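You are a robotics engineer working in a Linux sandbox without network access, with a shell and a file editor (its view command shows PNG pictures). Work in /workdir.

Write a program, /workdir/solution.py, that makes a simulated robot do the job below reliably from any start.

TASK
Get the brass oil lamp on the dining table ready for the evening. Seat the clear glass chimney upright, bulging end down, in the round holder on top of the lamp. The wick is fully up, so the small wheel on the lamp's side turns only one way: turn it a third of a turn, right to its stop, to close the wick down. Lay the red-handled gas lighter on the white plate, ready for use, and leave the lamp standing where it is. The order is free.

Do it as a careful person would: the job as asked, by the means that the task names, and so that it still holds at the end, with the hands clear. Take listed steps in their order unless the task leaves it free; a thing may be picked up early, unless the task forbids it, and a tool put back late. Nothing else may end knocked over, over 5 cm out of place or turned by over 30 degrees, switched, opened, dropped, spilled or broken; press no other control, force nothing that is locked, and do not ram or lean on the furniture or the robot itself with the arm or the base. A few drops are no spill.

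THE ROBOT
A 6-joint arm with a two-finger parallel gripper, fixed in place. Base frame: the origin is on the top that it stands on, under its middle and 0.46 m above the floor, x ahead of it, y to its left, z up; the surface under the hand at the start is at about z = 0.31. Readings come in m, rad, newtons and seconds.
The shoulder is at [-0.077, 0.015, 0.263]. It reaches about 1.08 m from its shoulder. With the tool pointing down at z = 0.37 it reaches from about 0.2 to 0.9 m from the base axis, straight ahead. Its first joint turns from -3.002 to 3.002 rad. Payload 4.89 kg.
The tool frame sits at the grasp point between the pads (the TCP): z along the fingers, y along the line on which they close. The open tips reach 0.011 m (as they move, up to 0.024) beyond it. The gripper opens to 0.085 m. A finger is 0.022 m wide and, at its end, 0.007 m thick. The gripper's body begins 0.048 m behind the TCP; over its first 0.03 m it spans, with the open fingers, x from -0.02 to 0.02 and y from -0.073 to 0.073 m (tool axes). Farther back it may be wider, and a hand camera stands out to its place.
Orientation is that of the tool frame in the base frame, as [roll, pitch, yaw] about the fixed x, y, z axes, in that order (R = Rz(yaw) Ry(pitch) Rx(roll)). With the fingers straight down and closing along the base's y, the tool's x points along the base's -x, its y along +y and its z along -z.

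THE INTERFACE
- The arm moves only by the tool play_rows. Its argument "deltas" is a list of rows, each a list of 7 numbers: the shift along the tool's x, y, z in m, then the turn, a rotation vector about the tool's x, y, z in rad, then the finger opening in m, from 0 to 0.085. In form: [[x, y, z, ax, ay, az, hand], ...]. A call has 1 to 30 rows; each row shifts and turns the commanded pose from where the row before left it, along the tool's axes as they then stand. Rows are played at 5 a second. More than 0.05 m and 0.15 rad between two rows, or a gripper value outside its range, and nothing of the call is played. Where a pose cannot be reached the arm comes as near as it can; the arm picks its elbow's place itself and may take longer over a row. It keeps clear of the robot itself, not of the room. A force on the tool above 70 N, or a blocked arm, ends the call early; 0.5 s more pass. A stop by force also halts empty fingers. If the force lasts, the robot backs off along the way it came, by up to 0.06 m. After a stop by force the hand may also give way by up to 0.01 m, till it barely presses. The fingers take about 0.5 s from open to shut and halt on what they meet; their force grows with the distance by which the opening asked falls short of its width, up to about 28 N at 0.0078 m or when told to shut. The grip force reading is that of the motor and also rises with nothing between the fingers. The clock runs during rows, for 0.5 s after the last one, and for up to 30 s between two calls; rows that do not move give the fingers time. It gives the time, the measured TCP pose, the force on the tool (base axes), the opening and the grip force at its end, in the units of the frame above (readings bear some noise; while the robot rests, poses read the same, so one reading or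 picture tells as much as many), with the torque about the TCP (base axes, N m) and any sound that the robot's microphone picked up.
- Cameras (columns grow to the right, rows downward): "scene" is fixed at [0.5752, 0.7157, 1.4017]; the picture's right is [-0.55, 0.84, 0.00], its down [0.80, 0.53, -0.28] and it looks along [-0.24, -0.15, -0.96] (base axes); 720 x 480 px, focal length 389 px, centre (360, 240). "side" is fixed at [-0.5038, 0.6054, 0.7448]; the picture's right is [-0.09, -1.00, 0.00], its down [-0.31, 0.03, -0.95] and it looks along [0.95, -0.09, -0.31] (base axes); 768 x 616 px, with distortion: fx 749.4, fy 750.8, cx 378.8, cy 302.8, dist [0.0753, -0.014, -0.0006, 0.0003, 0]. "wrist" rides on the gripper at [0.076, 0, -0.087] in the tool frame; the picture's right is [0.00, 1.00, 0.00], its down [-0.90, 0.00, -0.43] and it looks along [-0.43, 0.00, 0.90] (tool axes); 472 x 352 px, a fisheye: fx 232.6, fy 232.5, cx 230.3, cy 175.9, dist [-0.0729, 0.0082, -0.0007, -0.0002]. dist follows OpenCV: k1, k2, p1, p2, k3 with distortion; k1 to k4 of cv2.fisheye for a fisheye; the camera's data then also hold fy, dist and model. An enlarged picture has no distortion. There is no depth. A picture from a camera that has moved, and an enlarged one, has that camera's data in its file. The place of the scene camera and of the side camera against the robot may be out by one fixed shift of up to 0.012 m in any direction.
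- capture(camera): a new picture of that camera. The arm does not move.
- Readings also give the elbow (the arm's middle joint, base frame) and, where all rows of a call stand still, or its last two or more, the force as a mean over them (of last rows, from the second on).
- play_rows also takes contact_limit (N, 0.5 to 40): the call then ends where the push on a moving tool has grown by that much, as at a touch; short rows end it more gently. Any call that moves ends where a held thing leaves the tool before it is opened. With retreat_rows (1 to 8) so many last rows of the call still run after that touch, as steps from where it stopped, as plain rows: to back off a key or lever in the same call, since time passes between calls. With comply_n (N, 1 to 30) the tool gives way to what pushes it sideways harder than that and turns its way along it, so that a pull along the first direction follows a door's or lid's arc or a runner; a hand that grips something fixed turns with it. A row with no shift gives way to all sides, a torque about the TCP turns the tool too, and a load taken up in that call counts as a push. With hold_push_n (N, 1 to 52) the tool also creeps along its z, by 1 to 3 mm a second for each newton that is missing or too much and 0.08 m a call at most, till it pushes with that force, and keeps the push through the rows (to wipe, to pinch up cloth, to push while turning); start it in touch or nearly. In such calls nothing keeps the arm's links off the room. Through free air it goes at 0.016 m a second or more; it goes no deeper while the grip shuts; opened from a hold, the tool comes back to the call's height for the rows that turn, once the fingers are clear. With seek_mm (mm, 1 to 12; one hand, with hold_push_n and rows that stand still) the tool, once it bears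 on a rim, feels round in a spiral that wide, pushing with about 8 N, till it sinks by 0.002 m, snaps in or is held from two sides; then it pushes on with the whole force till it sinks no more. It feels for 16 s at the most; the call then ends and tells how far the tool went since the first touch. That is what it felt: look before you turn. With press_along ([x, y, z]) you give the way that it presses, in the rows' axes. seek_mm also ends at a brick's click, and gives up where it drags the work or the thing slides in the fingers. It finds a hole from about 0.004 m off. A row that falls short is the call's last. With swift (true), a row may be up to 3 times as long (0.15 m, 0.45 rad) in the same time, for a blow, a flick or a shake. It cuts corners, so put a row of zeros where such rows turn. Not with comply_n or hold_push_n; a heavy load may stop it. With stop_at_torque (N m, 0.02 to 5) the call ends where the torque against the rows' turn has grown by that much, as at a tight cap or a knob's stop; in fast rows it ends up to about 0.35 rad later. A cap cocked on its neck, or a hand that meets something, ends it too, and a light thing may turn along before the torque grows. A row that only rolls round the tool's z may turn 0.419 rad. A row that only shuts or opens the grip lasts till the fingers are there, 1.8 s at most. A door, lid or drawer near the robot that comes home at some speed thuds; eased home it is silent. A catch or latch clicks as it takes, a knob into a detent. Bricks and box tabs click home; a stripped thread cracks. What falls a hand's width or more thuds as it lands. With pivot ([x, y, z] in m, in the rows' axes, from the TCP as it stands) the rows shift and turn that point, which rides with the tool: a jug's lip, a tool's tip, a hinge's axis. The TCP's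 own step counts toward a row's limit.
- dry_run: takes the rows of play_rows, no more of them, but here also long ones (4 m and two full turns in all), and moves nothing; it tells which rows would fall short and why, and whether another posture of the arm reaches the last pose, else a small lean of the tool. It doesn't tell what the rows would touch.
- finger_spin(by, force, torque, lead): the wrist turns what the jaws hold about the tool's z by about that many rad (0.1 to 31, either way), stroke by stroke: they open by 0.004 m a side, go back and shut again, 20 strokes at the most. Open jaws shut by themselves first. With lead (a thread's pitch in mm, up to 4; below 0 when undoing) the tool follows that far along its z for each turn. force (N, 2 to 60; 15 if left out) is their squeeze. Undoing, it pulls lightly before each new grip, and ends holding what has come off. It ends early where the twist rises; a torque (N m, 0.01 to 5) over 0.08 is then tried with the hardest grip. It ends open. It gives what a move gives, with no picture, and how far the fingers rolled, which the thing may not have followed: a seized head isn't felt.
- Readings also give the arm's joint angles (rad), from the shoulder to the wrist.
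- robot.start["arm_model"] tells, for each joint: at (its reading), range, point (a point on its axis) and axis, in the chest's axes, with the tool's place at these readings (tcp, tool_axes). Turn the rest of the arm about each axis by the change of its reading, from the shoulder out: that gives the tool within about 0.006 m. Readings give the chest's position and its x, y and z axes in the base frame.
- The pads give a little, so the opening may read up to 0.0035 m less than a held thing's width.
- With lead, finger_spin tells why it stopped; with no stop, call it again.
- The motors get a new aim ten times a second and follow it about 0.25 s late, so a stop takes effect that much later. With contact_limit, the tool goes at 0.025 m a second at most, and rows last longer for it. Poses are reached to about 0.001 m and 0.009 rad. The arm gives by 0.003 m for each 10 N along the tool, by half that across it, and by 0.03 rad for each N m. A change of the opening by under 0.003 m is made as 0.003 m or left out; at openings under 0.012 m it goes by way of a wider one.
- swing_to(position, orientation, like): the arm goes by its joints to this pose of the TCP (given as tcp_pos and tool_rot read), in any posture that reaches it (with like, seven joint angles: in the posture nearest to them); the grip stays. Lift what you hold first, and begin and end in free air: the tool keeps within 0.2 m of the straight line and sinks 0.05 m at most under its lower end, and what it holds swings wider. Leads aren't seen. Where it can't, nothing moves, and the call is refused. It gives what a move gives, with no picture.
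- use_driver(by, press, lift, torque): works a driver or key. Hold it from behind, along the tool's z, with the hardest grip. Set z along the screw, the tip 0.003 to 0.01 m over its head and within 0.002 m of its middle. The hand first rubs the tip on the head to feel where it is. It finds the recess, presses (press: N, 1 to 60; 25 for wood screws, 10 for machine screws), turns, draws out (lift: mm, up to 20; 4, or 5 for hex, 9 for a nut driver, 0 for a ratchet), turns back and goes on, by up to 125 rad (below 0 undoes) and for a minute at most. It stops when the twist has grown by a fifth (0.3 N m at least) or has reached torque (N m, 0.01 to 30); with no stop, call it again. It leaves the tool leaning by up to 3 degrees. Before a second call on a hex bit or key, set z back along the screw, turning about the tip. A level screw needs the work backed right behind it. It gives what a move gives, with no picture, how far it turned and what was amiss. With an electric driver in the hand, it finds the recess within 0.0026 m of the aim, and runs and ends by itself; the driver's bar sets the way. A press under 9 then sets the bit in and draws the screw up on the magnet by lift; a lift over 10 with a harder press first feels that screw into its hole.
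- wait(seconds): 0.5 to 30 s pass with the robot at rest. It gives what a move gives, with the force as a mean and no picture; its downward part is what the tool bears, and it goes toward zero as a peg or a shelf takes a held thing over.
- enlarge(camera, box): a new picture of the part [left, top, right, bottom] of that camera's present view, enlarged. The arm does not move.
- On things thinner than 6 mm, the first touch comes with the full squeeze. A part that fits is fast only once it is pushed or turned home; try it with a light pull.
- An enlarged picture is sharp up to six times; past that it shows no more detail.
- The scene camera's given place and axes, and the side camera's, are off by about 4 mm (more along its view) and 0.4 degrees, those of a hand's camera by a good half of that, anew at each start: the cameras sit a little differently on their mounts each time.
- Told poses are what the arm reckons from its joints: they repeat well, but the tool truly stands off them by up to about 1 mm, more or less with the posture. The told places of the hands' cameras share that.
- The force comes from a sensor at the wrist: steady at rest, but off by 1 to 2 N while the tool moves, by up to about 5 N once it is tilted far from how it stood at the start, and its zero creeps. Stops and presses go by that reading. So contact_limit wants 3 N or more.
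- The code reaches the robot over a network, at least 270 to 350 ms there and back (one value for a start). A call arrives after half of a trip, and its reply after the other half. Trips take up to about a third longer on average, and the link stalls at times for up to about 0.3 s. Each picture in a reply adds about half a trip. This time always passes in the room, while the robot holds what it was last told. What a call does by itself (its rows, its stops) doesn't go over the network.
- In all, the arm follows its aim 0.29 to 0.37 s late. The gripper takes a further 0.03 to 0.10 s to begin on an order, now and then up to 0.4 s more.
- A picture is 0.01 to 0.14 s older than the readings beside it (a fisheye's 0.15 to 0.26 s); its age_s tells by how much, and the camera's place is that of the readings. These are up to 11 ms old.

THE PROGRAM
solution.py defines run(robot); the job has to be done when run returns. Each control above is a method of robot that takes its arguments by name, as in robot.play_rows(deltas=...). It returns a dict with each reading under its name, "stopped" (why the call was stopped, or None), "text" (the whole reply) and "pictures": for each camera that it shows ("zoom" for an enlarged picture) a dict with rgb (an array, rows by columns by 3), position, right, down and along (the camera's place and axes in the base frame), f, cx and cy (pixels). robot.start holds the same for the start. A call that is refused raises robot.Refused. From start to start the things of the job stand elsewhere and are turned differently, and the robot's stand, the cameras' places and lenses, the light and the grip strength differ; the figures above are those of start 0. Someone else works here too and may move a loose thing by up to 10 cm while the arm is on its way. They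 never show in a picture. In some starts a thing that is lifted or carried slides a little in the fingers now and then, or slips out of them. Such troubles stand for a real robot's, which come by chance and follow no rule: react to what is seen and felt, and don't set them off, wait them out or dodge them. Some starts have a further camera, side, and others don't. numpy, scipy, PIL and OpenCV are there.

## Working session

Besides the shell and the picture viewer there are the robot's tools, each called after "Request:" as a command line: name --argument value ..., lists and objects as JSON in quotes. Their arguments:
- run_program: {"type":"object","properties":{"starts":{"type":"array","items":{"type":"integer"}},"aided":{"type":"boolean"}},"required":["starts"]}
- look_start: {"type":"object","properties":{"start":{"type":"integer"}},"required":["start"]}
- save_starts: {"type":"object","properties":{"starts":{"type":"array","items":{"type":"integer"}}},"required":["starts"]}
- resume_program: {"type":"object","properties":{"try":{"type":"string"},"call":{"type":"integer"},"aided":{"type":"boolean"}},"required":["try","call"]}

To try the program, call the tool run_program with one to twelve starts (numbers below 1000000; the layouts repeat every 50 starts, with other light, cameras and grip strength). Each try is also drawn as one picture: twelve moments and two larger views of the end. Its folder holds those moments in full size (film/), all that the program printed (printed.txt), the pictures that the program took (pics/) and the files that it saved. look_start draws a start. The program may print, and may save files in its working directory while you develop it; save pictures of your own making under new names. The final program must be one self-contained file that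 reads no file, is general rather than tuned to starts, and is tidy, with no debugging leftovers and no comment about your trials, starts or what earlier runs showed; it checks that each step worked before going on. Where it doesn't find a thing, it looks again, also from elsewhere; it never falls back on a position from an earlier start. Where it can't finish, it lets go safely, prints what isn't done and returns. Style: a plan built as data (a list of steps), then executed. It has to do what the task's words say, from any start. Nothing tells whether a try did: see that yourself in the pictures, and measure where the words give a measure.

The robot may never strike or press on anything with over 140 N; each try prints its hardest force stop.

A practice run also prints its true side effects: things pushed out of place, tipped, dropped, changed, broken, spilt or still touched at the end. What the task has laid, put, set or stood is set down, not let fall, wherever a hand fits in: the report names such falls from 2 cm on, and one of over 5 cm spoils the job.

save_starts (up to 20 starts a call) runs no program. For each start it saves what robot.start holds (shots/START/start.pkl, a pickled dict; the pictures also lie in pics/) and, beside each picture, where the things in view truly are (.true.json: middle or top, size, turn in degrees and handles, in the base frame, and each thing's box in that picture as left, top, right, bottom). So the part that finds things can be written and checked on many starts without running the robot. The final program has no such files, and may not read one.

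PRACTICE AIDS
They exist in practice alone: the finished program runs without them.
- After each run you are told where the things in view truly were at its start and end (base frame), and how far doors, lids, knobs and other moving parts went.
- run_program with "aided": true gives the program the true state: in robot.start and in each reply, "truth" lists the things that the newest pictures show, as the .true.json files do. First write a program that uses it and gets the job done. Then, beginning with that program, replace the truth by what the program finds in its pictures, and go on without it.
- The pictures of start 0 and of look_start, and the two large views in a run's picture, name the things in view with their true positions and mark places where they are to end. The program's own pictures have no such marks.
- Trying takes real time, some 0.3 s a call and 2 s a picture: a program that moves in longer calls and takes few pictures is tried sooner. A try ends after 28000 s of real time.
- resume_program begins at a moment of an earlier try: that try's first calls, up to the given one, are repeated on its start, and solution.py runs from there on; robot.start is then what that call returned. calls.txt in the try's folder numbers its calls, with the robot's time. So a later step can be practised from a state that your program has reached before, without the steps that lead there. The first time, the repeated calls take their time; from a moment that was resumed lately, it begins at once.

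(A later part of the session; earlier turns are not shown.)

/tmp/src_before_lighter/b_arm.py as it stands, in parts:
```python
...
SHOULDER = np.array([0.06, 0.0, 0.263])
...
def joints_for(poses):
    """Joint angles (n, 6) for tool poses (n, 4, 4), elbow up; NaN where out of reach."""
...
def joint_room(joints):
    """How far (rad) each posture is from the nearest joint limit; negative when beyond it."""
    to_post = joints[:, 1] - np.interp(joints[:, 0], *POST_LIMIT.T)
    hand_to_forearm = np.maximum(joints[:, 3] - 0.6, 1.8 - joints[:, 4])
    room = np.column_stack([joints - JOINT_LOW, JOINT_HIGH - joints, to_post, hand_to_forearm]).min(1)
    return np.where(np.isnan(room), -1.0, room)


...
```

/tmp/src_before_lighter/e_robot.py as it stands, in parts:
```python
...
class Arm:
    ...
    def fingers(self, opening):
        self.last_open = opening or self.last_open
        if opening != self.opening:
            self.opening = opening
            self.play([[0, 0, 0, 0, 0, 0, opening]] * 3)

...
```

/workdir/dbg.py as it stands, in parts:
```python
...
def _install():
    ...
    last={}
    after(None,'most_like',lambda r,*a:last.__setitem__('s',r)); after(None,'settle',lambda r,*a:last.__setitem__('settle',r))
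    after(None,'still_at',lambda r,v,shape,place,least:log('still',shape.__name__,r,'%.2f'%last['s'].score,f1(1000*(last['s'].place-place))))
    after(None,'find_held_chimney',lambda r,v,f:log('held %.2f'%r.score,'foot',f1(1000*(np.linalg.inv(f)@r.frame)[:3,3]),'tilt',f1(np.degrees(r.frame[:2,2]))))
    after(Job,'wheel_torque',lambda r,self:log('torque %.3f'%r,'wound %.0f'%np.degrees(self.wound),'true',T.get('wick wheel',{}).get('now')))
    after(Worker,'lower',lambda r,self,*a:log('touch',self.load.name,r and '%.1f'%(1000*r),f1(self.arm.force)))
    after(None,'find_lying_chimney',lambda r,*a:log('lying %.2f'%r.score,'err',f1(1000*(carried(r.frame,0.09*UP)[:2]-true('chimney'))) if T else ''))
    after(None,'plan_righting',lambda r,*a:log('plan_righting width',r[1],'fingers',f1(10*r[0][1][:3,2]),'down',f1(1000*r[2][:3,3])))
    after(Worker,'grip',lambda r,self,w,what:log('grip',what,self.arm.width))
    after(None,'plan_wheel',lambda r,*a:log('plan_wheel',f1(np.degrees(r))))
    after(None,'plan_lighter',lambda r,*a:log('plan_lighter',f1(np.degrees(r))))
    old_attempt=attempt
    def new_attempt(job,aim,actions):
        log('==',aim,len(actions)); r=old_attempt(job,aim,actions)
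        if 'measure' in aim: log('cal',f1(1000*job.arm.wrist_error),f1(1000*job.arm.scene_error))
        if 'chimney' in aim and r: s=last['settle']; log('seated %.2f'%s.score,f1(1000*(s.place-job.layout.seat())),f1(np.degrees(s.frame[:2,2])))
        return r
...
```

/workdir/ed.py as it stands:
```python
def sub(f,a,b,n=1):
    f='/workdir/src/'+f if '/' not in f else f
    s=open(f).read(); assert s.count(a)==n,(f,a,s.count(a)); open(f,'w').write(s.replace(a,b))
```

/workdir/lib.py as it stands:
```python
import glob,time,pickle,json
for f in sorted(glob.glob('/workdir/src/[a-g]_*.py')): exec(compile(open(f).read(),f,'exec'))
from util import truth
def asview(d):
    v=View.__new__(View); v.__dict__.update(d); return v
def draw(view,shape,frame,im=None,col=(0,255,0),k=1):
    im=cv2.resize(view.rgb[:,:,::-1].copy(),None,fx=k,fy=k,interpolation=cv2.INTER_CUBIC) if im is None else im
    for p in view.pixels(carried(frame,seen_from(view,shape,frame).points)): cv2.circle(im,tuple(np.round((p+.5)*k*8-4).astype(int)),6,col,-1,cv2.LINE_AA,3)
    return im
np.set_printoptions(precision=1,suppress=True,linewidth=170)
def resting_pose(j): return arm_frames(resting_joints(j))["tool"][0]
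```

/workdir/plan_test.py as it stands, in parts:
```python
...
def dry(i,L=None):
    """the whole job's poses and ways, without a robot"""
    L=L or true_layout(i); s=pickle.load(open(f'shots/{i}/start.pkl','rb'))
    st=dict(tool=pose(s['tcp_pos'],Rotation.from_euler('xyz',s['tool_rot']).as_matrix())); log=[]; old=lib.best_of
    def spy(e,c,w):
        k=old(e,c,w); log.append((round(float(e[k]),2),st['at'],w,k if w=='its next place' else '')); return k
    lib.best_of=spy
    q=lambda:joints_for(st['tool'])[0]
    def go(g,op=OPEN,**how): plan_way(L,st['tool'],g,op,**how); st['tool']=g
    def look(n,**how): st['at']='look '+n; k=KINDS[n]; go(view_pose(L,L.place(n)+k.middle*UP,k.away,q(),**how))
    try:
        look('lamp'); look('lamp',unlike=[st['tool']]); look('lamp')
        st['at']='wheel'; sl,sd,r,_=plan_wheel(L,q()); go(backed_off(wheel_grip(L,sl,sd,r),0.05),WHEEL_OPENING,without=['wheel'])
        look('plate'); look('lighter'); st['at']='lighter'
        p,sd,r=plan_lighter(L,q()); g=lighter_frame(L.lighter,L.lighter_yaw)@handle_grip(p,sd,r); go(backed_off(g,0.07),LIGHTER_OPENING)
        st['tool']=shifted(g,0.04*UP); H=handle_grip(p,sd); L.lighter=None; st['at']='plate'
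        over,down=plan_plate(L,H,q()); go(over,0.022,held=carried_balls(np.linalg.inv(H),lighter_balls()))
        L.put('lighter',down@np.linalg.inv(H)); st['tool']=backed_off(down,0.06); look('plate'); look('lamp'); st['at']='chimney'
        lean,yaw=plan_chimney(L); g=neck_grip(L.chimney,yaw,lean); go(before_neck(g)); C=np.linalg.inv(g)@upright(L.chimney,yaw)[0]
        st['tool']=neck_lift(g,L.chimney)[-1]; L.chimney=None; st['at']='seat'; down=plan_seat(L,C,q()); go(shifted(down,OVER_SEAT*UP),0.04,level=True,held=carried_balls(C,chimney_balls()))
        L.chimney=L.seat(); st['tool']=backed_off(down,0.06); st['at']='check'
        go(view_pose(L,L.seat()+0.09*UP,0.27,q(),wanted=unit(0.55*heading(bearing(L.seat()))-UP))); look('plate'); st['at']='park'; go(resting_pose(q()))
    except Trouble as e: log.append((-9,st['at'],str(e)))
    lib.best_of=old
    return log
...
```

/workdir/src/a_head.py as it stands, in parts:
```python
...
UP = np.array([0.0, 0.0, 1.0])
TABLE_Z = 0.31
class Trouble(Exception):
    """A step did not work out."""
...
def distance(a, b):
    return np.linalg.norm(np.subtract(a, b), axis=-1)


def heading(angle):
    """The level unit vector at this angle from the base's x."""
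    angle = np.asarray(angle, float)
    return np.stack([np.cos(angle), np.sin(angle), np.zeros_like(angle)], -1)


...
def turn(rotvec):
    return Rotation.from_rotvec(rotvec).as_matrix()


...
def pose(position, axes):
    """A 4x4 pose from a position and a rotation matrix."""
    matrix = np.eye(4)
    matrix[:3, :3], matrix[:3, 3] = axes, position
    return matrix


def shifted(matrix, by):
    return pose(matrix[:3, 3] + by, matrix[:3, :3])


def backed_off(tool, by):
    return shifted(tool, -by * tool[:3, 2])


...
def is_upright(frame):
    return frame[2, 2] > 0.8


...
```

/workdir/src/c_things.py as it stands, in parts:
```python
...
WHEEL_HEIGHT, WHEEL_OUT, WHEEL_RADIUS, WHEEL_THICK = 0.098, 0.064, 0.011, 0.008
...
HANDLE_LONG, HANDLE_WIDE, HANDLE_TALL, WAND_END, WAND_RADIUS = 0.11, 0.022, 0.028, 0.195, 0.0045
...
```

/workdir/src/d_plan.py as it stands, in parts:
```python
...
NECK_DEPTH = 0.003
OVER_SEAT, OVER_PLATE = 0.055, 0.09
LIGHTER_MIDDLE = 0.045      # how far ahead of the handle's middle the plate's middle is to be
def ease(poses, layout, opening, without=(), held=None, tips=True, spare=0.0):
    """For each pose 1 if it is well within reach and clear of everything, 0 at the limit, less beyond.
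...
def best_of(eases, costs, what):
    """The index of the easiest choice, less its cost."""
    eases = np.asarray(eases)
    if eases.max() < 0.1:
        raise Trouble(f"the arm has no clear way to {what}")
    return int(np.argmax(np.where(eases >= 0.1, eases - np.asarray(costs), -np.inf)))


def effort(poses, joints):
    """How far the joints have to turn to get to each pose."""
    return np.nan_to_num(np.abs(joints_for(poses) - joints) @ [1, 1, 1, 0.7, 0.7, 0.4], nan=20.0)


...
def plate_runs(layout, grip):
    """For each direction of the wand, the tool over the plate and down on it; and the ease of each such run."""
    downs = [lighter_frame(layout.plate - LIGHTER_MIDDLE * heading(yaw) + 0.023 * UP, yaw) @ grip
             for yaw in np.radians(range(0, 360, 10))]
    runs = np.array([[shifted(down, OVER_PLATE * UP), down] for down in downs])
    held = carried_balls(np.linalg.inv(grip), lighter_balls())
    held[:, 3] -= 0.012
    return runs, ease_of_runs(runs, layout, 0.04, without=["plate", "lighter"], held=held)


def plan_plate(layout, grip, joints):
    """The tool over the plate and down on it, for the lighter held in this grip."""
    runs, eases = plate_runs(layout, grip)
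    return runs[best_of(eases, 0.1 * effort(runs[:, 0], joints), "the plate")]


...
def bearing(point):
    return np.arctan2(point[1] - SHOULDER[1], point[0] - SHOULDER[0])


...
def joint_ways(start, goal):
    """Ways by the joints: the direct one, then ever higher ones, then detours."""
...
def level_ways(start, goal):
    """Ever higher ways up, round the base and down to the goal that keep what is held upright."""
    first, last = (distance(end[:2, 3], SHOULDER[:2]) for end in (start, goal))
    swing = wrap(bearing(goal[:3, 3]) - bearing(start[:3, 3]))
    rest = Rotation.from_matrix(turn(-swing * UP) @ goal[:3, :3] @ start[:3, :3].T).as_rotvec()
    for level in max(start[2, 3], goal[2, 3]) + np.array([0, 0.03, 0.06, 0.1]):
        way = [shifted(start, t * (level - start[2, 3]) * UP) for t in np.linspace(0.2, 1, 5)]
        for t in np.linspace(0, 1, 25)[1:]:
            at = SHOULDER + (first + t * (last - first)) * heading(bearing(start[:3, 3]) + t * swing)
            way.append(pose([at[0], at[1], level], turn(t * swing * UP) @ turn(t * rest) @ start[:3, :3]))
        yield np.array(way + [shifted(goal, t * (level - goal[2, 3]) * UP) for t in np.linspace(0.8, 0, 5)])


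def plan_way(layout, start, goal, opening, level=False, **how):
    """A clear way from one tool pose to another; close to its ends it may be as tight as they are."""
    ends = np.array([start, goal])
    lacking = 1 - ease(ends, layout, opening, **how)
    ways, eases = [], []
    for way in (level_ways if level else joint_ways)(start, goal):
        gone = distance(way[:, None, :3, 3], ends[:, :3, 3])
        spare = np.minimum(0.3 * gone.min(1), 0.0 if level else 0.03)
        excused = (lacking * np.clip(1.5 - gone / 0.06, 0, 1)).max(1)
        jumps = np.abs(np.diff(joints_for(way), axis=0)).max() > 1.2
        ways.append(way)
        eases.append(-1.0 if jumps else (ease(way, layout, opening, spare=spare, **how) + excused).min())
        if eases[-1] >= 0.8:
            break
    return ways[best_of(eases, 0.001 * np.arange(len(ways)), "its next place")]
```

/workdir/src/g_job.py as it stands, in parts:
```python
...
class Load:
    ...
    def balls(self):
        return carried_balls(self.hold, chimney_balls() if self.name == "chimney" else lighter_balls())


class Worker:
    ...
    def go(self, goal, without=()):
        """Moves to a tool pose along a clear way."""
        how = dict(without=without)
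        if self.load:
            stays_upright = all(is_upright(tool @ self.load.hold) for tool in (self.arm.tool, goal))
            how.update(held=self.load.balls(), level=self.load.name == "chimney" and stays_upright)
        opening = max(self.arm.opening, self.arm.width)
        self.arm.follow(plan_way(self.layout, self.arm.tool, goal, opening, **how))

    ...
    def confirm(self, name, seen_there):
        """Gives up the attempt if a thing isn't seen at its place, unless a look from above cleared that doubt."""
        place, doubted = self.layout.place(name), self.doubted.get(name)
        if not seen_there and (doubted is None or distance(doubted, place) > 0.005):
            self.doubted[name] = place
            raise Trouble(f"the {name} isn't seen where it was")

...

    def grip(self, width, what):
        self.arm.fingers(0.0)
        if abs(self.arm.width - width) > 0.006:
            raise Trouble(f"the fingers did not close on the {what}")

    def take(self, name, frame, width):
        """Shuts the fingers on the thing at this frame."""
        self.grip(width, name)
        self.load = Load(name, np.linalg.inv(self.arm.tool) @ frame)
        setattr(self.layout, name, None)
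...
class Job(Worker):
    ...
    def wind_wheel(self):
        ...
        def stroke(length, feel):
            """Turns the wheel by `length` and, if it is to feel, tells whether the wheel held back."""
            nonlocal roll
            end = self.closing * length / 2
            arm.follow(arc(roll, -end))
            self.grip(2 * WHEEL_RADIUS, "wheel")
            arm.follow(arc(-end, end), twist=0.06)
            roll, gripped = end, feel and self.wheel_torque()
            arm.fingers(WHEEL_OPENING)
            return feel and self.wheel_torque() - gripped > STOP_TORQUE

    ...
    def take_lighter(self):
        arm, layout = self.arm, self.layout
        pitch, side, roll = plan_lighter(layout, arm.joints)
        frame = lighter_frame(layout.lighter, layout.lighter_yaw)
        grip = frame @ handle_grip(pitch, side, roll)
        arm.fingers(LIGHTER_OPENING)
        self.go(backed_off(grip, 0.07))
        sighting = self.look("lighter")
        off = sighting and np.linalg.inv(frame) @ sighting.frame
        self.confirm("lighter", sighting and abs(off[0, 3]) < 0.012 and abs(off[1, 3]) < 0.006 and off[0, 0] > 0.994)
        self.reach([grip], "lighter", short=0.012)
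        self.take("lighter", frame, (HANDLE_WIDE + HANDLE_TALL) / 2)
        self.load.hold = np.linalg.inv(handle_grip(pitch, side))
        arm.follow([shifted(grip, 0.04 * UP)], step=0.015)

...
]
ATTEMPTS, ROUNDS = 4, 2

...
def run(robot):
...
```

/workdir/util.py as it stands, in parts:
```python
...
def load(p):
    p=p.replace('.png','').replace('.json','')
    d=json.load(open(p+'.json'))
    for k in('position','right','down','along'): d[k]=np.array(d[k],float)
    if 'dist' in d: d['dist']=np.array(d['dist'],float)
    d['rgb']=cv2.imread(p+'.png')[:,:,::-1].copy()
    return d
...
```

```bash
cd /workdir && cp -r src /tmp/src_before_low && cat > /tmp/e1.py <<'E'
import sys; sys.path.insert(0,'/workdir')
from ed import sub
sub('g_job.py','''        off = sighting and np.linalg.inv(frame) @ sighting.frame
        self.confirm("lighter", sighting and abs(off[0, 3]) < 0.012 and abs(off[1, 3]) < 0.006 and off[0, 0] > 0.994)
''','''        off = sighting and np.abs(np.linalg.inv(frame) @ sighting.frame)
        self.confirm("lighter", sighting and off[0, 3] < 0.015 and off[1, 3] < 0.006 and off[0, 0] > 0.994)
''')
sub('g_job.py','''    def grip(self, width, what):
        self.arm.fingers(0.0)
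        if abs(self.arm.width - width) > 0.006:
            raise Trouble(f"the fingers did not close on the {what}")

    def take(self, name, frame, width):
        """Shuts the fingers on the thing at this frame."""
        self.grip(width, name)
''','''    def grip(self, what, *widths):
        """Shuts the fingers on something that is about as thick as one of the widths, or between them."""
        self.arm.fingers(0.0)
        if not min(widths) - 0.006 < self.arm.width < max(widths) + 0.007:
            raise Trouble(f"the fingers did not close on the {what}")

    def take(self, name, frame, *widths):
        """Shuts the fingers on the thing at this frame."""
        self.grip(name, *widths)
''')
sub('g_job.py','self.grip(2 * WHEEL_RADIUS, "wheel")','self.grip("wheel", 2 * WHEEL_RADIUS)')
sub('g_job.py','self.take("lighter", frame, (HANDLE_WIDE + HANDLE_TALL) / 2)','self.take("lighter", frame, HANDLE_WIDE, HANDLE_TALL)')
sub('g_job.py','''        """Moves to a tool pose along a clear way."""
        how = dict(without=without)
        if self.load:
            stays_upright = all(is_upright(tool @ self.load.hold) for tool in (self.arm.tool, goal))
            how.update(held=self.load.balls(), level=self.load.name == "chimney" and stays_upright)
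''','''        """Moves to a tool pose along a clear way; what is held is carried level and low, the glass always so."""
        how = dict(without=without)
        if self.load:
            how.update(held=self.load.balls())
            if self.load.name == "lighter":
                how.update(kinds=[level_ways, joint_ways])
            elif all(is_upright(tool @ self.load.hold) for tool in (self.arm.tool, goal)):
                how.update(kinds=[level_ways], wide=0.0)
''')
sub('d_plan.py','''def plan_way(layout, start, goal, opening, level=False, **how):
    """A clear way from one tool pose to another; close to its ends it may be as tight as they are."""''','''def plan_way(layout, start, goal, opening, kinds=(joint_ways,), wide=0.03, **how):
    """A way of one of the kinds, if it can be `wide` of all things; near its ends it may be as tight as they are."""''')
sub('d_plan.py','''    for way in (level_ways if level else joint_ways)(start, goal):''','''    for way in itertools.chain.from_iterable(kind(start, goal) for kind in kinds):''')
sub('d_plan.py','np.minimum(0.3 * gone.min(1), 0.0 if level else 0.03)','np.minimum(0.3 * gone.min(1), wide)')
sub('d_plan.py','OVER_SEAT, OVER_PLATE = 0.055, 0.09','OVER_SEAT, OVER_PLATE = 0.055, 0.035')
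sub('g_job.py','ATTEMPTS, ROUNDS = 4, 2','ATTEMPTS, ROUNDS = 5, 2')
E
python /tmp/e1.py && sed -i "s/after(Worker,'grip',lambda r,self,w,what:/after(Worker,'grip',lambda r,self,what,*w:/" dbg.py && sed -i 's/level=True,held/kinds=[level_ways],wide=0.0,held/; s/go(over,0.022,held/go(over,0.022,kinds=[level_ways,joint_ways],held/' plan_test.py && cat > /tmp/lw.py <<'E'
import sys; sys.path.insert(0,'/workdir')
from plan_test import *
import collections
C=collections.Counter()
for i in range(50):
    log=dry(i); l=[x for x in log if x[1]=='plate']
    C[l[-1][3] if len(l[-1])>3 else 'X']+=1
    if l[-1][0]<0.8 or l[-1][3]>3 or min(x[0] for x in log)<0.6: print(i,l,[x for x in log if x[0]<0.6])
print(C)
E
python /tmp/lw.py
```

```text
2 [(1.0, 'plate', 'the plate', ''), (1.0, 'plate', 'its next place', 13)] []
7 [(1.0, 'plate', 'the plate', ''), (1.0, 'plate', 'its next place', 20)] []
8 [(1.0, 'plate', 'the plate', ''), (0.87, 'plate', 'its next place', 11)] [(-9, 'look plate', 'a pose is out of reach')]
9 [(1.0, 'plate', 'the plate', ''), (0.87, 'plate', 'its next place', 96)] []
11 [(1.0, 'plate', 'the plate', ''), (0.86, 'plate', 'its next place', 7)] [(0.58, 'chimney', 'the chimney', '')]
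12 [(1.0, 'plate', 'the plate', ''), (0.84, 'plate', 'its next place', 20)] []
17 [(1.0, 'plate', 'the plate', ''), (0.85, 'plate', 'its next place', 12)] []
18 [(1.0, 'plate', 'the plate', ''), (0.88, 'plate', 'its next place', 19)] [(-9, 'look plate', 'a pose is out of reach')]
19 [(1.0, 'plate', 'the plate', ''), (0.8, 'plate', 'its next place', 11)] [(0.57, 'lighter', 'the lighter', '')]
22 [(1.0, 'plate', 'the plate', ''), (1.0, 'plate', 'its next place', 18)] []
23 [(1.0, 'plate', 'the plate', ''), (0.87, 'plate', 'its next place', 14)] []
24 [(1.0, 'plate', 'the plate', ''), (0.88, 'plate', 'its next place', 17)] []
27 [(1.0, 'plate', 'the plate', ''), (0.9, 'plate', 'its next place', 14)] []
29 [(1.0, 'plate', 'the plate', ''), (0.89, 'plate', 'its next place', 23)] []
31 [(1.0, 'plate', 'the plate', ''), (0.8, 'plate', 'its next place', 9)] []
33 [(1.0, 'plate', 'the plate', ''), (1.0, 'plate', 'its next place', 18)] [(-9, 'look plate', 'a pose is out of reach')]
34 [(1.0, 'plate', 'the plate', ''), (0.81, 'plate', 'its next place', 0)] [(-9, 'look plate', 'a pose is out of reach')]
35 [(1.0, 'plate', 'the plate', ''), (0.97, 'plate', 'its next place', 66)] []
37 [(1.0, 'plate', 'the plate', ''), (0.84, 'plate', 'its next place', 14)] []
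39 [(1.0, 'plate', 'the plate', ''), (0.82, 'plate', 'its next place', 19)] []
42 [(1.0, 'plate', 'the plate', ''), (0.8, 'plate', 'its next place', 11)] []
48 [(1.0, 'plate', 'the plate', ''), (0.86, 'plate', 'its next place', 0)] [(0.59, 'look plate', 'its next place', 0)]
49 [(1.0, 'plate', 'the plate', ''), (1.0, 'plate', 'its next place', 13)] []
Counter({0: 29, 11: 3, 14: 3, 13: 2, 20: 2, 19: 2, 18: 2, 96: 1, 7: 1, 12: 1, 17: 1, 23: 1, 9: 1, 66: 1})
```

```bash
cd /workdir && cat > /tmp/lw2.py <<'E'
import sys; sys.path.insert(0,'/workdir')
from plan_test import *
import plan_test
old=plan_test.plan_way
def pw(L,s,g,op,kinds=(joint_ways,),**how):
    if len(kinds)==2:
        out=[]
        for w in level_ways(s,g):
            q=joints_for(w); e=ease(w,L,op,spare=0.03,**how); k=np.argmin(e)
            out.append('%.2f@%d room %.2f'%(e.min(),k,np.nan_to_num(joint_room(q),nan=-9).min()))
        print(I,out,np.degrees(joints_for(np.array([s,g]))).round(0).tolist())
    return old(L,s,g,op,kinds,**how)
plan_test.plan_way=pw
for I in (2,7,8,9,11,12,17,18,19,22,23,24,27,35): dry(I)
E
python /tmp/lw2.py
```

```text
2 ['-2.47@10 room 0.36', '-1.07@10 room 0.36', '0.07@10 room 0.31', '0.48@4 room 0.05'] [[50.0, 44.0, 45.0, 107.0, 80.0, 152.0], [81.0, 12.0, 90.0, 120.0, 80.0, 152.0]]
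7 ['0.20@17 room 0.28', '0.32@19 room 0.12', '-10.00@4 room -1.00', '-10.00@3 room -1.00'] [[70.0, 52.0, 31.0, 95.0, 118.0, 68.0], [71.0, 26.0, 64.0, 66.0, 108.0, 145.0]]
8 ['0.47@17 room 0.23', '0.58@4 room 0.06', '-10.00@4 room -1.00', '-10.00@2 room -1.00'] [[73.0, 55.0, 28.0, 92.0, 130.0, 68.0], [75.0, 51.0, 27.0, 58.0, 126.0, 121.0]]
9 ['-2.54@10 room 0.28', '-1.60@15 room 0.12', '-10.00@4 room -1.00', '-10.00@3 room -1.00'] [[70.0, 52.0, 31.0, 95.0, 118.0, 68.0], [60.0, 19.0, 77.0, 85.0, 118.0, 113.0]]
11 ['0.66@15 room 0.25', '0.59@4 room 0.06', '-10.00@3 room -1.00', '-10.00@2 room -1.00'] [[60.0, 50.0, 31.0, 86.0, 98.0, -128.0], [78.0, 20.0, 73.0, 87.0, 98.0, -52.0]]
12 ['0.46@18 room 0.18', '-1.43@17 room -0.14', '-10.00@4 room -1.00', '-10.00@3 room -1.00'] [[70.0, 52.0, 31.0, 95.0, 118.0, 68.0], [73.0, 43.0, 35.0, 51.0, 103.0, 156.0]]
17 ['-1.87@19 room 0.26', '-0.93@19 room 0.07', '-10.00@4 room -1.00', '-10.00@2 room -1.00'] [[63.0, 49.0, 31.0, 85.0, 99.0, 60.0], [77.0, 25.0, 66.0, 84.0, 98.0, 128.0]]
18 ['-0.27@20 room 0.24', '0.39@19 room 0.04', '-10.00@4 room -1.00', '-10.00@3 room -1.00'] [[70.0, 52.0, 31.0, 95.0, 118.0, 68.0], [78.0, 46.0, 31.0, 54.0, 110.0, 142.0]]
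19 ['-4.21@11 room 0.21', '-1.89@18 room -0.01', '-10.00@3 room -1.00', '-10.00@2 room -1.00'] [[46.0, 52.0, 28.0, 90.0, 84.0, 59.0], [39.0, 6.0, 91.0, 97.0, 90.0, 59.0]]
22 ['-1.79@14 room 0.22', '-0.93@13 room -0.01', '-10.00@4 room -1.00', '-10.00@3 room -1.00'] [[70.0, 52.0, 31.0, 95.0, 118.0, 68.0], [77.0, 40.0, 41.0, 53.0, 101.0, 160.0]]
23 ['-0.68@16 room 0.28', '-0.68@16 room 0.12', '-10.00@4 room -1.00', '-10.00@3 room -1.00'] [[70.0, 52.0, 31.0, 95.0, 118.0, 68.0], [71.0, 14.0, 81.0, 74.0, 112.0, 135.0]]
24 ['-1.40@21 room 0.26', '-0.93@21 room 0.07', '-10.00@4 room -1.00', '-10.00@2 room -1.00'] [[57.0, 51.0, 31.0, 93.0, 107.0, 55.0], [82.0, 42.0, 37.0, 61.0, 99.0, 154.0]]
27 ['-1.40@21 room 0.43', '-0.93@20 room 0.33', '0.50@20 room 0.19', '-10.00@24 room -1.00'] [[-30.0, 46.0, 46.0, 102.0, 51.0, 106.0], [1.0, 51.0, 36.0, 103.0, 53.0, 116.0]]
35 ['-1.71@15 room 0.28', '-1.45@8 room 0.12', '-10.00@4 room -1.00', '-10.00@3 room -1.00'] [[70.0, 52.0, 31.0, 95.0, 118.0, 68.0], [65.0, 7.0, 92.0, 91.0, 119.0, 107.0]]
```

```bash
cd /workdir && cat > /tmp/e2.py <<'E'
import sys; sys.path.insert(0,'/workdir')
from ed import sub
sub('d_plan.py','''    for level in max(start[2, 3], goal[2, 3]) + np.array([0, 0.03, 0.06, 0.1]):
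        way = [shifted(start, t * (level - start[2, 3]) * UP) for t in np.linspace(0.2, 1, 5)]
        for t in np.linspace(0, 1, 25)[1:]:
            at = SHOULDER + (first + t * (last - first)) * heading(bearing(start[:3, 3]) + t * swing)
            way.append(pose([at[0], at[1], level], turn(t * swing * UP) @ turn(t * rest) @ start[:3, :3]))
        yield np.array(way + [shifted(goal, t * (level - goal[2, 3]) * UP) for t in np.linspace(0.8, 0, 5)])
''','''    stages = np.linspace(-0.2, 1.2, 36)[1:]
    way = np.array([pose(SHOULDER + (first + t * (last - first)) * heading(bearing(start[:3, 3]) + t * swing),
                         turn(t * swing * UP) @ turn(t * rest) @ start[:3, :3]) for t in stages.clip(0, 1)])
    for rise, ramp in itertools.product((0, 0.03, 0.06, 0.1, 0.14), (0.0, 0.2, 0.4)):
        level = max(start[2, 3], goal[2, 3]) + rise
        way[:, 2, 3] = np.interp(stages, [-0.2, ramp, 1 - ramp, 1.2], [start[2, 3], level, level, goal[2, 3]])
        yield way.copy()
''')
sub('d_plan.py','''    runs = np.array([[shifted(down, OVER_PLATE * UP), down] for down in downs])''','''    runs = np.array([[shifted(down, OVER_PLATE * UP), down, backed_off(down, 0.06)] for down in downs])''')
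sub('d_plan.py','''    return runs[best_of(eases, 0.1 * effort(runs[:, 0], joints), "the plate")]''','''    return runs[best_of(eases, 0.1 * effort(runs[:, 0], joints), "the plate"), :2]''')
sub('d_plan.py','"""For each direction of the wand, the tool over the plate and down on it; and the ease of each such run."""','"""For each direction of the wand, the tool over the plate, on it and drawn back; and the ease of each run."""')
E
python /tmp/e2.py; sed -i 's/l\[-1\]\[3\]>3/l[-1][3]>14/' /tmp/lw.py; cat >> /tmp/lw.py <<'E'
print(collections.Counter([x for x in dry(i) if x[1]=='seat'][-1][3] for i in range(50)))
E
python /tmp/lw.py
```

```text
7 [(1.0, 'plate', 'the plate', ''), (1.0, 'plate', 'its next place', 31)] []
9 [(1.0, 'plate', 'the plate', ''), (0.87, 'plate', 'its next place', 107)] []
11 [(1.0, 'plate', 'the plate', ''), (0.83, 'plate', 'its next place', 7)] [(0.58, 'chimney', 'the chimney', '')]
12 [(1.0, 'plate', 'the plate', ''), (0.91, 'plate', 'its next place', 30)] []
18 [(1.0, 'plate', 'the plate', ''), (0.97, 'plate', 'its next place', 28)] []
19 [(1.0, 'plate', 'the plate', ''), (0.8, 'plate', 'its next place', 22)] [(0.57, 'lighter', 'the lighter', '')]
22 [(1.0, 'plate', 'the plate', ''), (1.0, 'plate', 'its next place', 29)] []
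24 [(1.0, 'plate', 'the plate', ''), (0.88, 'plate', 'its next place', 28)] []
27 [(1.0, 'plate', 'the plate', ''), (0.9, 'plate', 'its next place', 25)] []
33 [(1.0, 'plate', 'the plate', ''), (0.83, 'plate', 'its next place', 24)] []
35 [(1.0, 'plate', 'the plate', ''), (0.97, 'plate', 'its next place', 77)] []
37 [(1.0, 'plate', 'the plate', ''), (0.84, 'plate', 'its next place', 25)] []
39 [(1.0, 'plate', 'the plate', ''), (0.82, 'plate', 'its next place', 30)] []
49 [(1.0, 'plate', 'the plate', ''), (1.0, 'plate', 'its next place', 24)] []
Counter({0: 29, 10: 4, 30: 2, 11: 2, 28: 2, 25: 2, 24: 2, 31: 1, 4: 1, 107: 1, 7: 1, 22: 1, 29: 1, 77: 1})
Counter({0: 50})
```

```bash
cd /workdir && cat > /tmp/lw3.py <<'E'
import sys; sys.path.insert(0,'/workdir')
from plan_test import *
import plan_test
old=plan_test.plan_way
def pw(L,s,g,op,kinds=(joint_ways,),**how):
    w=old(L,s,g,op,kinds,**how)
    if len(kinds)==2:
        es=[ease(x,L,op,spare=0.03,**how).min().round(2) for x in itertools.islice(itertools.chain(level_ways(s,g),joint_ways(s,g)),40)]
        print(I,'top %.2f'%(w[:,2,3].max()-TABLE_Z),'len %.2f / %.2f'%(np.linalg.norm(np.diff(w[:,:3,3],axis=0),axis=1).sum(),distance(s[:3,3],g[:3,3])),'best level',max(es[:15]),'best joint',max(es[15:]), (1000*np.array([L.lamp[:2],L.chimney[:2],L.plate[:2],s[:2,3]])).round().tolist())
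    return w
plan_test.plan_way=pw
for I in (7,9,12,18,19,22,24,27,33,35,37,39,49): dry(I)
E
python /tmp/lw3.py
```

```text
7 top 0.24 len 0.48 / 0.29 best level 0.7 best joint 0.84 [[479.0, 524.0], [593.0, 685.0], [216.0, 500.0], [332.0, 820.0]]
9 top 0.48 len 0.89 / 0.30 best level 0.71 best joint 0.69 [[406.0, 726.0], [537.0, 592.0], [373.0, 465.0], [332.0, 820.0]]
12 top 0.24 len 0.59 / 0.24 best level 0.75 best joint 0.84 [[431.0, 522.0], [756.0, 618.0], [186.0, 585.0], [332.0, 820.0]]
18 top 0.30 len 0.75 / 0.23 best level 0.66 best joint 0.84 [[412.0, 555.0], [611.0, 576.0], [189.0, 628.0], [332.0, 820.0]]
19 top 0.18 len 0.42 / 0.33 best level 0.53 best joint 0.75 [[450.0, 650.0], [588.0, 563.0], [338.0, 460.0], [539.0, 732.0]]
22 top 0.31 len 0.55 / 0.28 best level -0.93 best joint 0.84 [[427.0, 635.0], [780.0, 681.0], [128.0, 574.0], [332.0, 820.0]]
24 top 0.30 len 0.87 / 0.42 best level -0.93 best joint 0.81 [[317.0, 556.0], [744.0, 656.0], [78.0, 638.0], [471.0, 760.0]]
27 top 0.19 len 0.66 / 0.45 best level 0.52 best joint 0.84 [[839.0, -33.0], [540.0, -160.0], [914.0, 247.0], [923.0, -162.0]]
33 top 0.24 len 0.42 / 0.27 best level 0.5 best joint 0.84 [[491.0, 648.0], [608.0, 462.0], [156.0, 583.0], [332.0, 820.0]]
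35 top 0.17 len 0.69 / 0.36 best level -1.55 best joint -0.42 [[528.0, 584.0], [488.0, 746.0], [312.0, 423.0], [332.0, 820.0]]
37 top 0.19 len 0.52 / 0.37 best level 0.68 best joint 0.83 [[416.0, 558.0], [571.0, 540.0], [90.0, 520.0], [388.0, 773.0]]
39 top 0.23 len 0.61 / 0.26 best level 0.65 best joint 0.84 [[375.0, 452.0], [611.0, 475.0], [187.0, 543.0], [332.0, 820.0]]
49 top 0.24 len 0.46 / 0.35 best level 0.34 best joint 0.84 [[400.0, 696.0], [708.0, 444.0], [184.0, 440.0], [286.0, 820.0]]
```

```bash
cd /workdir && sed -i 's/best_of(eases, 0.001 \* np.arange(len(ways))/best_of(eases, 0.002 * np.arange(len(ways))/' src/d_plan.py && python /tmp/lw3.py | cut -c1-70 | sed -n '2p;10p' && python plan_test.py && python fall_plan.py 2>&1 | tail -5; cat src/[a-g]_*.py drop.py dbg.py > solution.py; awk 'length>120' src/*.py
```

```text
9 top 0.31 len 0.55 / 0.30 best level 0.71 best joint 0.69 [[406.0, 72
35 top 0.17 len 0.69 / 0.36 best level -1.55 best joint -0.42 [[528.0,
11 [(0.58, 'chimney', 'the chimney', '')]
19 [(0.57, 'lighter', 'the lighter', '')]
1.193664345741272
42 -5 0.98 FAIL  plan the arm has no clear way to the fallen chimney
42 29 0.98 FAIL  plan the arm has no clear way to the fallen chimney
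42 58 0.98 FAIL  plan the arm has no clear way to the fallen chimney
45 -72 0.99 FAIL  plan the arm has no clear way to the fallen chimney
Counter({'neck': 88, 'bulge neck': 38, 'FAIL  plan': 16}) 114.54189109802246
```

Request:
run_program --starts '[21,96,91]' --aided true

```text
start 21: the program ran to its end; ended at 358 s after 180 calls; force stops 0; side effects: lighter was dropped, not set down; gas lighter was let fall 8 cm into its place; picture: runs/021_start21/film.png
truly, at the start (base frame, m): lamp chimney middle [0.196, -0.863, 0.4], turned 149.0 degrees; oil lamp gallery top [0.378, -0.318, 0.404], turned 77.0 degrees; wick wheel middle [0.392, -0.258, 0.408], turned to 120.0 degrees (shut 0.0, open 120.0); gas lighter middle [0.554, -0.441, 0.324], turned 13.0 degrees; side plate middle [0.547, -0.103, 0.322], turned -8.0 degrees
truly, at the end (base frame, m): lamp chimney middle [0.196, -0.863, 0.4], turned 149.0 degrees; oil lamp gallery top [0.378, -0.318, 0.404], turned 77.0 degrees; wick wheel middle [0.392, -0.258, 0.408], turned to 120.0 degrees (shut 0.0, open 120.0); gas lighter middle [0.554, -0.079, 0.342], turned 70.0 degrees; side plate middle [0.546, -0.102, 0.322], turned -8.0 degrees; lighter trigger middle [0.523, -0.111, 0.343], slid to -0.0 (shut 0.0, open 0.006)
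truly, parts that move: wick wheel turns from 0 (shut) to 120 (open) degrees: 120 at the start, 120 to 120 on the way, 120 at the end; lighter trigger slides from 0 (shut) to 6 (open) mm: -0 at the start, -0 to -0 on the way, -0 at the end
dropping at 0.056 from the plate
Trouble in 'lighter 0': dropped on purpose
dropping at 0.133 from the plate
Trouble in 'lighter 1': dropped on purpose
dropping at 0.07 from the plate
Trouble in 'lighter 2': dropped on purpose
dropping at 0.035 from the plate
Trouble in 'lighter 3': dropped on purpose
The lamp is ready.

start 96: the program ran to its end; ended at 349 s after 178 calls; force stops 0; side effects: none; picture: runs/021_start96/film.png
truly, at the start (base frame, m): lamp chimney middle [0.708, 0.421, 0.4], turned 63.0 degrees; oil lamp gallery top [0.578, 0.511, 0.404], turned -148.0 degrees; wick wheel middle [0.526, 0.477, 0.408], turned to 120.0 degrees (shut 0.0, open 120.0); gas lighter middle [0.326, 0.74, 0.324], turned -1.0 degrees; side plate middle [0.242, 0.425, 0.322], turned -3.0 degrees
truly, at the end (base frame, m): lamp chimney middle [0.708, 0.421, 0.4], turned 63.0 degrees; oil lamp gallery top [0.578, 0.511, 0.404], turned -148.0 degrees; wick wheel middle [0.526, 0.477, 0.408], turned to 120.0 degrees (shut 0.0, open 120.0); gas lighter middle [0.224, 0.443, 0.342], turned 130.0 degrees; side plate middle [0.241, 0.426, 0.322], turned -6.0 degrees; lighter trigger middle [0.236, 0.399, 0.343], slid to -0.0 (shut 0.0, open 0.006)
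truly, parts that move: wick wheel turns from 0 (shut) to 120 (open) degrees: 120 at the start, 120 to 120 on the way, 120 at the end; lighter trigger slides from 0 (shut) to 6 (open) mm: -0 at the start, -0 to -0 on the way, -0 at the end
dropping at 0.075 from the plate
Trouble in 'lighter 0': dropped on purpose
dropping at 0.037 from the plate
Trouble in 'lighter 1': dropped on purpose
dropping at 0.076 from the plate
Trouble in 'lighter 2': dropped on purpose
dropping at 0.102 from the plate
Trouble in 'lighter 3': dropped on purpose
The lamp is ready.

start 91: the program ran to its end; ended at 476 s after 250 calls; force stops 0; side effects: lighter was dropped, not set down; gas lighter was let fall 10 cm into its place; picture: runs/021_start91/film.png
truly, at the start (base frame, m): lamp chimney middle [0.531, 0.738, 0.4], turned 118.0 degrees; oil lamp gallery top [0.436, 0.563, 0.404], turned -87.0 degrees; wick wheel middle [0.439, 0.501, 0.408], turned to 120.0 degrees (shut 0.0, open 120.0); gas lighter middle [0.194, 0.688, 0.324], turned 147.0 degrees; side plate middle [0.109, 0.455, 0.322], turned 89.0 degrees
truly, at the end (base frame, m): lamp chimney middle [0.531, 0.738, 0.4], turned 118.0 degrees; oil lamp gallery top [0.436, 0.563, 0.404], turned -87.0 degrees; wick wheel middle [0.439, 0.501, 0.408], turned to 120.0 degrees (shut 0.0, open 120.0); gas lighter middle [0.084, 0.64, 0.331], turned 121.0 degrees; side plate middle [0.113, 0.457, 0.322], turned 92.0 degrees; lighter trigger middle [0.089, 0.596, 0.34], slid to -0.0 (shut 0.0, open 0.006)
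truly, parts that move: wick wheel turns from 0 (shut) to 120 (open) degrees: 120 at the start, 120 to 120 on the way, 120 at the end; lighter trigger slides from 0 (shut) to 6 (open) mm: -0 at the start, -0 to -0 on the way, -0 at the end
dropping at 0.049 from the plate
Trouble in 'lighter 0': dropped on purpose
Trouble in 'lighter 0': the arm was stopped: stopped in row 5: the held thing left the tool; the commanded pose is now the measured one
dropping at 0.11 from the plate
Trouble in 'lighter 1': dropped on purpose
dropping at 0.102 from the plate
Trouble in 'lighter 2': dropped on purpose
Trouble in 'lighter 2': the fingers met something on the way to the lighter
Trouble in 'lighter 2': the fingers met something on the way to the lighter
Trouble in 'lighter 2': the fingers met something on the way to the lighter
Trouble in 'lighter 2': the fingers met something on the way to the lighter
Trouble in 'lighter 3': the fingers met something on the way to the lighter
Trouble in 'lighter 3': the fingers met something on the way to the lighter
Trouble in 'lighter 3': the fingers met something on the way to the lighter
Trouble in 'lighter 3': the fingers met something on the way to the lighter
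Trouble in 'lighter 3': the fingers met something on the way to the lighter
Not done: lighter 2
Not done: lighter 3
```

```bash
cd /workdir && for s in 21 91; do echo "== $s"; grep -E "TRUTH|PRINT|touch|stopped|plan_l|grip l|still" runs/021_start$s/log.txt | sed 's/the force on the tool changed by as much as was asked; the commanded p[a-z]*//' | cut -c1-170 | head -58; done
```

```text
== 21
  29.3 #17 plan_lighter [ 0.  57.3  0. ]
  42.6 #22 grip lighter 0.022
  51.4 #24 TRUTH gas lighter [0.553, -0.44, 0.364] 13.0 0 -> [0.45, -0.247, 0.484] -166.0 6 tcp [0.5281, -0.2277, 0.4907] w 0.022
  57.1 #25 TRUTH gas lighter [0.45, -0.247, 0.484] -166.0 6 -> [0.55, -0.121, 0.438] -40.0 10 tcp [0.4907, -0.0707, 0.4628] w 0.022
  57.1 #25 PRINT dropping at 0.056 from the plate
  59.4 #26 TRUTH gas lighter [0.55, -0.121, 0.438] -40.0 10 -> [0.545, -0.139, 0.342] -31.0 89 tcp [0.4906, -0.0707, 0.4624] w 0.0603
  61.3 #27 PRINT Trouble in 'lighter 0': dropped on purpose
  74.6 #37 plan_lighter [  0.  -57.3   0. ]
  90.2 #42 stopped stopped in row 16:  [0.4737, -0.0997, 0.3559] [-0.2  0.3  1.4]
  92.9 #44 grip lighter 0.0284
  96.5 #47 still plate_outline True 0.30 [-1.9  0.1  0. ]
 102.2 #48 stopped stopped in row 22:  [0.4935, -0.0826, 0.3578] [-0.4  0.2  0.9]
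 102.2 #48 touch lighter -1.8 [-0.4  0.2  0.9]
 118.7 #60 plan_lighter [  0.  -57.3   0. ]
 135.6 #65 grip lighter 0.028
 140.8 #67 TRUTH gas lighter [0.57, -0.11, 0.38] -20.0 90 -> [0.679, -0.176, 0.411] 37.0 101 tcp [0.6136, -0.2251, 0.4175] w 0.028
 140.8 #67 PRINT dropping at 0.133 from the plate
 142.7 #68 TRUTH gas lighter [0.679, -0.176, 0.411] 37.0 101 -> [0.672, -0.207, 0.321] 23.0 90 tcp [0.6137, -0.2253, 0.4174] w 0.0601
 144.6 #69 PRINT Trouble in 'lighter 1': dropped on purpose
 158.5 #80 plan_lighter [ 10.  -57.3   3. ]
 172.2 #85 grip lighter 0.0284
 176.4 #87 TRUTH gas lighter [0.672, -0.207, 0.361] 23.0 90 -> [0.568, -0.089, 0.378] 30.0 93 tcp [0.4936, -0.1319, 0.3953] w 0.0284
 176.4 #88 still plate_outline True 0.36 [-0.7 -0.7  0. ]
 181.8 #89 stopped stopped in row 21:  [0.4926, -0.1332, 0.3623] [-0.2 -0.1 -0.6]
 181.8 #89 touch lighter 1.7 [-0.2 -0.1 -0.6]
 196.7 #101 plan_lighter [  0.  -57.3   0. ]
 213.0 #107 grip lighter 0.028
 220.9 #110 TRUTH gas lighter [0.569, -0.091, 0.382] 29.0 91 -> [0.649, -0.147, 0.454] -64.0 96 tcp [0.6141, -0.0738, 0.4666] w 0.028
 222.1 #111 PRINT dropping at 0.07 from the plate
 224.1 #112 TRUTH gas lighter [0.648, -0.148, 0.455] -65.0 96 -> [0.653, -0.136, 0.348] -35.0 89 tcp [0.6139, -0.0749, 0.4671] w 0.0601
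 226.0 #113 PRINT Trouble in 'lighter 2': dropped on purpose
 239.4 #124 plan_lighter [  0.  -57.3   0. ]
 254.2 #129 grip lighter 0.028
 258.0 #132 still plate_outline True 0.28 [ 0.2 -0.5  0. ]
 263.3 #133 stopped stopped in row 20:  [0.5006, -0.0627, 0.3617] [-0.2 -0.9  0.4]
 263.3 #133 touch lighter 2.1 [-0.2 -0.9  0.4]
 265.0 #134 TRUTH gas lighter [0.563, -0.115, 0.362] -40.0 90 -> [0.565, -0.116, 0.342] -40.0 90 tcp [0.5005, -0.0627, 0.3617] w 0.0463
 280.6 #145 plan_lighter [  0.  -57.3   0. ]
 296.4 #150 grip lighter 0.028
 303.8 #152 TRUTH gas lighter [0.566, -0.115, 0.381] -40.0 90 -> [0.577, -0.07, 0.44] 77.0 68 tcp [0.5595, -0.1509, 0.4453] w 0.028
 303.8 #152 PRINT dropping at 0.035 from the plate
 305.7 #153 TRUTH gas lighter [0.577, -0.07, 0.44] 77.0 68 -> [0.58, -0.043, 0.339] 73.0 97 tcp [0.5595, -0.1509, 0.4453] w 0.0601
 307.6 #154 PRINT Trouble in 'lighter 3': dropped on purpose
 320.9 #164 plan_lighter [  0.  -57.3   0. ]
 335.7 #169 TRUTH gas lighter [0.58, -0.043, 0.339] 73.0 97 -> [0.579, -0.043, 0.339] 73.0 89 tcp [0.5553, -0.1222, 0.3482] w 0.0284
 335.7 #169 grip lighter 0.0284
 339.3 #172 still plate_outline True 0.28 [ 1.  -0.9  0. ]
 344.8 #173 stopped stopped in row 21:  [0.5255, -0.1568, 0.3581] [-0.1 -0.2 -0.5]
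 344.8 #173 touch lighter -1.5 [-0.1 -0.2 -0.5]
 357.4 #180 PRINT The lamp is ready.
== 91
  29.1 #17 plan_lighter [  0.  -57.3   0. ]
  43.1 #22 grip lighter 0.0218
  52.0 #24 TRUTH gas lighter [0.195, 0.688, 0.364] 147.0 0 -> [0.196, 0.468, 0.401] -24.0 5 tcp [0.1197, 0.5012, 0.4203] w 0.0218
  52.0 #24 PRINT dropping at 0.049 from the plate
  54.2 #25 TRUTH gas lighter [0.196, 0.468, 0.401] -24.0 5 -> [0.168, 0.415, 0.338] -33.0 90 tcp [0.1198, 0.5012, 0.4203] w 0.0601
  56.2 #26 PRINT Trouble in 'lighter 0': dropped on purpose
  71.5 #38 plan_lighter [  0.  -57.3   0. ]
  84.8 #43 grip lighter 0.0281
  86.5 #44 stopped stopped in row 5: the held thing left the tool; the commanded pose is now the measured one [0.0972, 0.4592, 0.3883] [ 0.1 -0.2  0.4]
  86.5 #44 PRINT Trouble in 'lighter 0': the arm was stopped: stopped in row 5: the held thing left the tool; the commanded pose is now the measured one
  98.4 #54 plan_lighter [  0.  -57.3   0. ]
 111.9 #59 grip lighter 0.0281
 115.7 #62 still plate_outline True 0.34 [0.7 0.6 0. ]
 121.1 #63 stopped stopped in row 21:  [0.057, 0.4842, 0.3602] [ 0.5 -0.1  1.3]
 121.1 #63 touch lighter 0.6 [ 0.5 -0.1  1.3]
 133.4 #74 plan_lighter [  0.  -57.3   0. ]
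 147.2 #79 grip lighter 0.0281
 157.3 #82 TRUTH gas lighter [0.13, 0.44, 0.379] -31.0 90 -> [0.054, 0.589, 0.41] 149.0 94 tcp [0.1272, 0.5458, 0.4228] w 0.0281
 160.9 #83 TRUTH gas lighter [0.054, 0.589, 0.41] 149.0 94 -> [0.096, 0.509, 0.426] -137.0 89 tcp [0.1584, 0.5667, 0.4332] w 0.0281
 160.9 #83 PRINT dropping at 0.11 from the plate
 163.2 #84 TRUTH gas lighter [0.096, 0.509, 0.426] -137.0 89 -> [0.129, 0.519, 0.358] -150.0 18 tcp [0.1583, 0.5667, 0.4334] w 0.0605
 165.2 #85 PRINT Trouble in 'lighter 1': dropped on purpose
 183.8 #97 plan_lighter [  0.  -57.3   0. ]
 198.8 #102 grip lighter 0.0218
 202.7 #105 still plate_outline True 0.31 [0.4 1.9 0. ]
 208.3 #106 TRUTH gas lighter [0.091, 0.444, 0.419] -150.0 18 -> [0.09, 0.443, 0.38] -150.0 15 tcp [0.1599, 0.4838, 0.3603] w 0.0218
 208.3 #106 stopped stopped in row 21:  [0.1599, 0.4838, 0.3603] [ 0.1 -0.5  0.7]
 208.3 #106 touch lighter 0.7 [ 0.1 -0.5  0.7]
 210.1 #107 TRUTH gas lighter [0.09, 0.443, 0.38] -150.0 15 -> [0.086, 0.441, 0.341] -150.0 3 tcp [0.1599, 0.4838, 0.3603] w 0.0464
 221.9 #118 plan_lighter [  0.  -57.3   0. ]
 236.0 #123 grip lighter 0.0218
 242.7 #125 TRUTH gas lighter [0.086, 0.44, 0.38] -150.0 3 -> [0.095, 0.62, 0.431] 122.0 21 tcp [0.1374, 0.553, 0.4537] w 0.0218
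 242.7 #125 PRINT dropping at 0.102 from the plate
 244.9 #126 TRUTH gas lighter [0.095, 0.62, 0.431] 122.0 21 -> [0.085, 0.632, 0.332] 121.0 79 tcp [0.1373, 0.5531, 0.4538] w 0.0605
 246.9 #127 PRINT Trouble in 'lighter 2': dropped on purpose
 259.6 #137 plan_lighter [  0.  -57.3   9. ]
 271.4 #141 stopped stopped in row 15:  [0.1314, 0.5634, 0.352] [ 0.4 -0.7  1.8]
 271.4 #141 PRINT Trouble in 'lighter 2': the fingers met something on the way to the lighter
 282.9 #150 plan_lighter [  0.  -57.3   9. ]
 295.6 #154 stopped stopped in row 15:  [0.132, 0.5656, 0.3512] [ 0.6 -1.7  3.5]
 295.6 #154 PRINT Trouble in 'lighter 2': the fingers met something on the way to the lighter
 307.1 #163 plan_lighter [  0.  -57.3   9. ]
 319.7 #167 stopped stopped in row 15:  [0.1318, 0.5666, 0.3517] [ 0.3 -2.1  2.8]
 319.7 #167 PRINT Trouble in 'lighter 2': the fingers met something on the way to the lighter
 331.4 #176 plan_lighter [  0.  -57.3   9. ]
 344.1 #180 stopped stopped in row 15:  [0.1305, 0.5682, 0.3519] [ 1.3 -0.5  2.4]
 344.1 #180 PRINT Trouble in 'lighter 2': the fingers met something on the way to the lighter
 355.7 #189 plan_lighter [  0.  -57.3   9. ]
 368.8 #193 stopped stopped in row 16:  [0.1311, 0.5676, 0.3519] [ 0.4 -2.1  3.9]
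 368.8 #193 PRINT Trouble in 'lighter 3': the fingers met something on the way to the lighter
 380.6 #202 plan_lighter [  0.  -57.3   9. ]
 393.1 #206 stopped stopped in row 15:  [0.131, 0.57, 0.352] [ 0.4 -0.1  1.6]
 393.1 #206 PRINT Trouble in 'lighter 3': the fingers met something on the way to the lighter
 405.8 #216 plan_lighter [  0.  -57.3   9. ]
 418.5 #220 stopped stopped in row 16:  [0.1306, 0.5718, 0.3521] [ 0.5 -0.2  1.9]
 418.5 #220 PRINT Trouble in 'lighter 3': the fingers met something on the way to the lighter
 430.0 #229 plan_lighter [  0.  -57.3   9. ]
 442.8 #233 stopped stopped in row 15:  [0.1315, 0.572, 0.3522] [ 0.4 -0.7  1.9]
```

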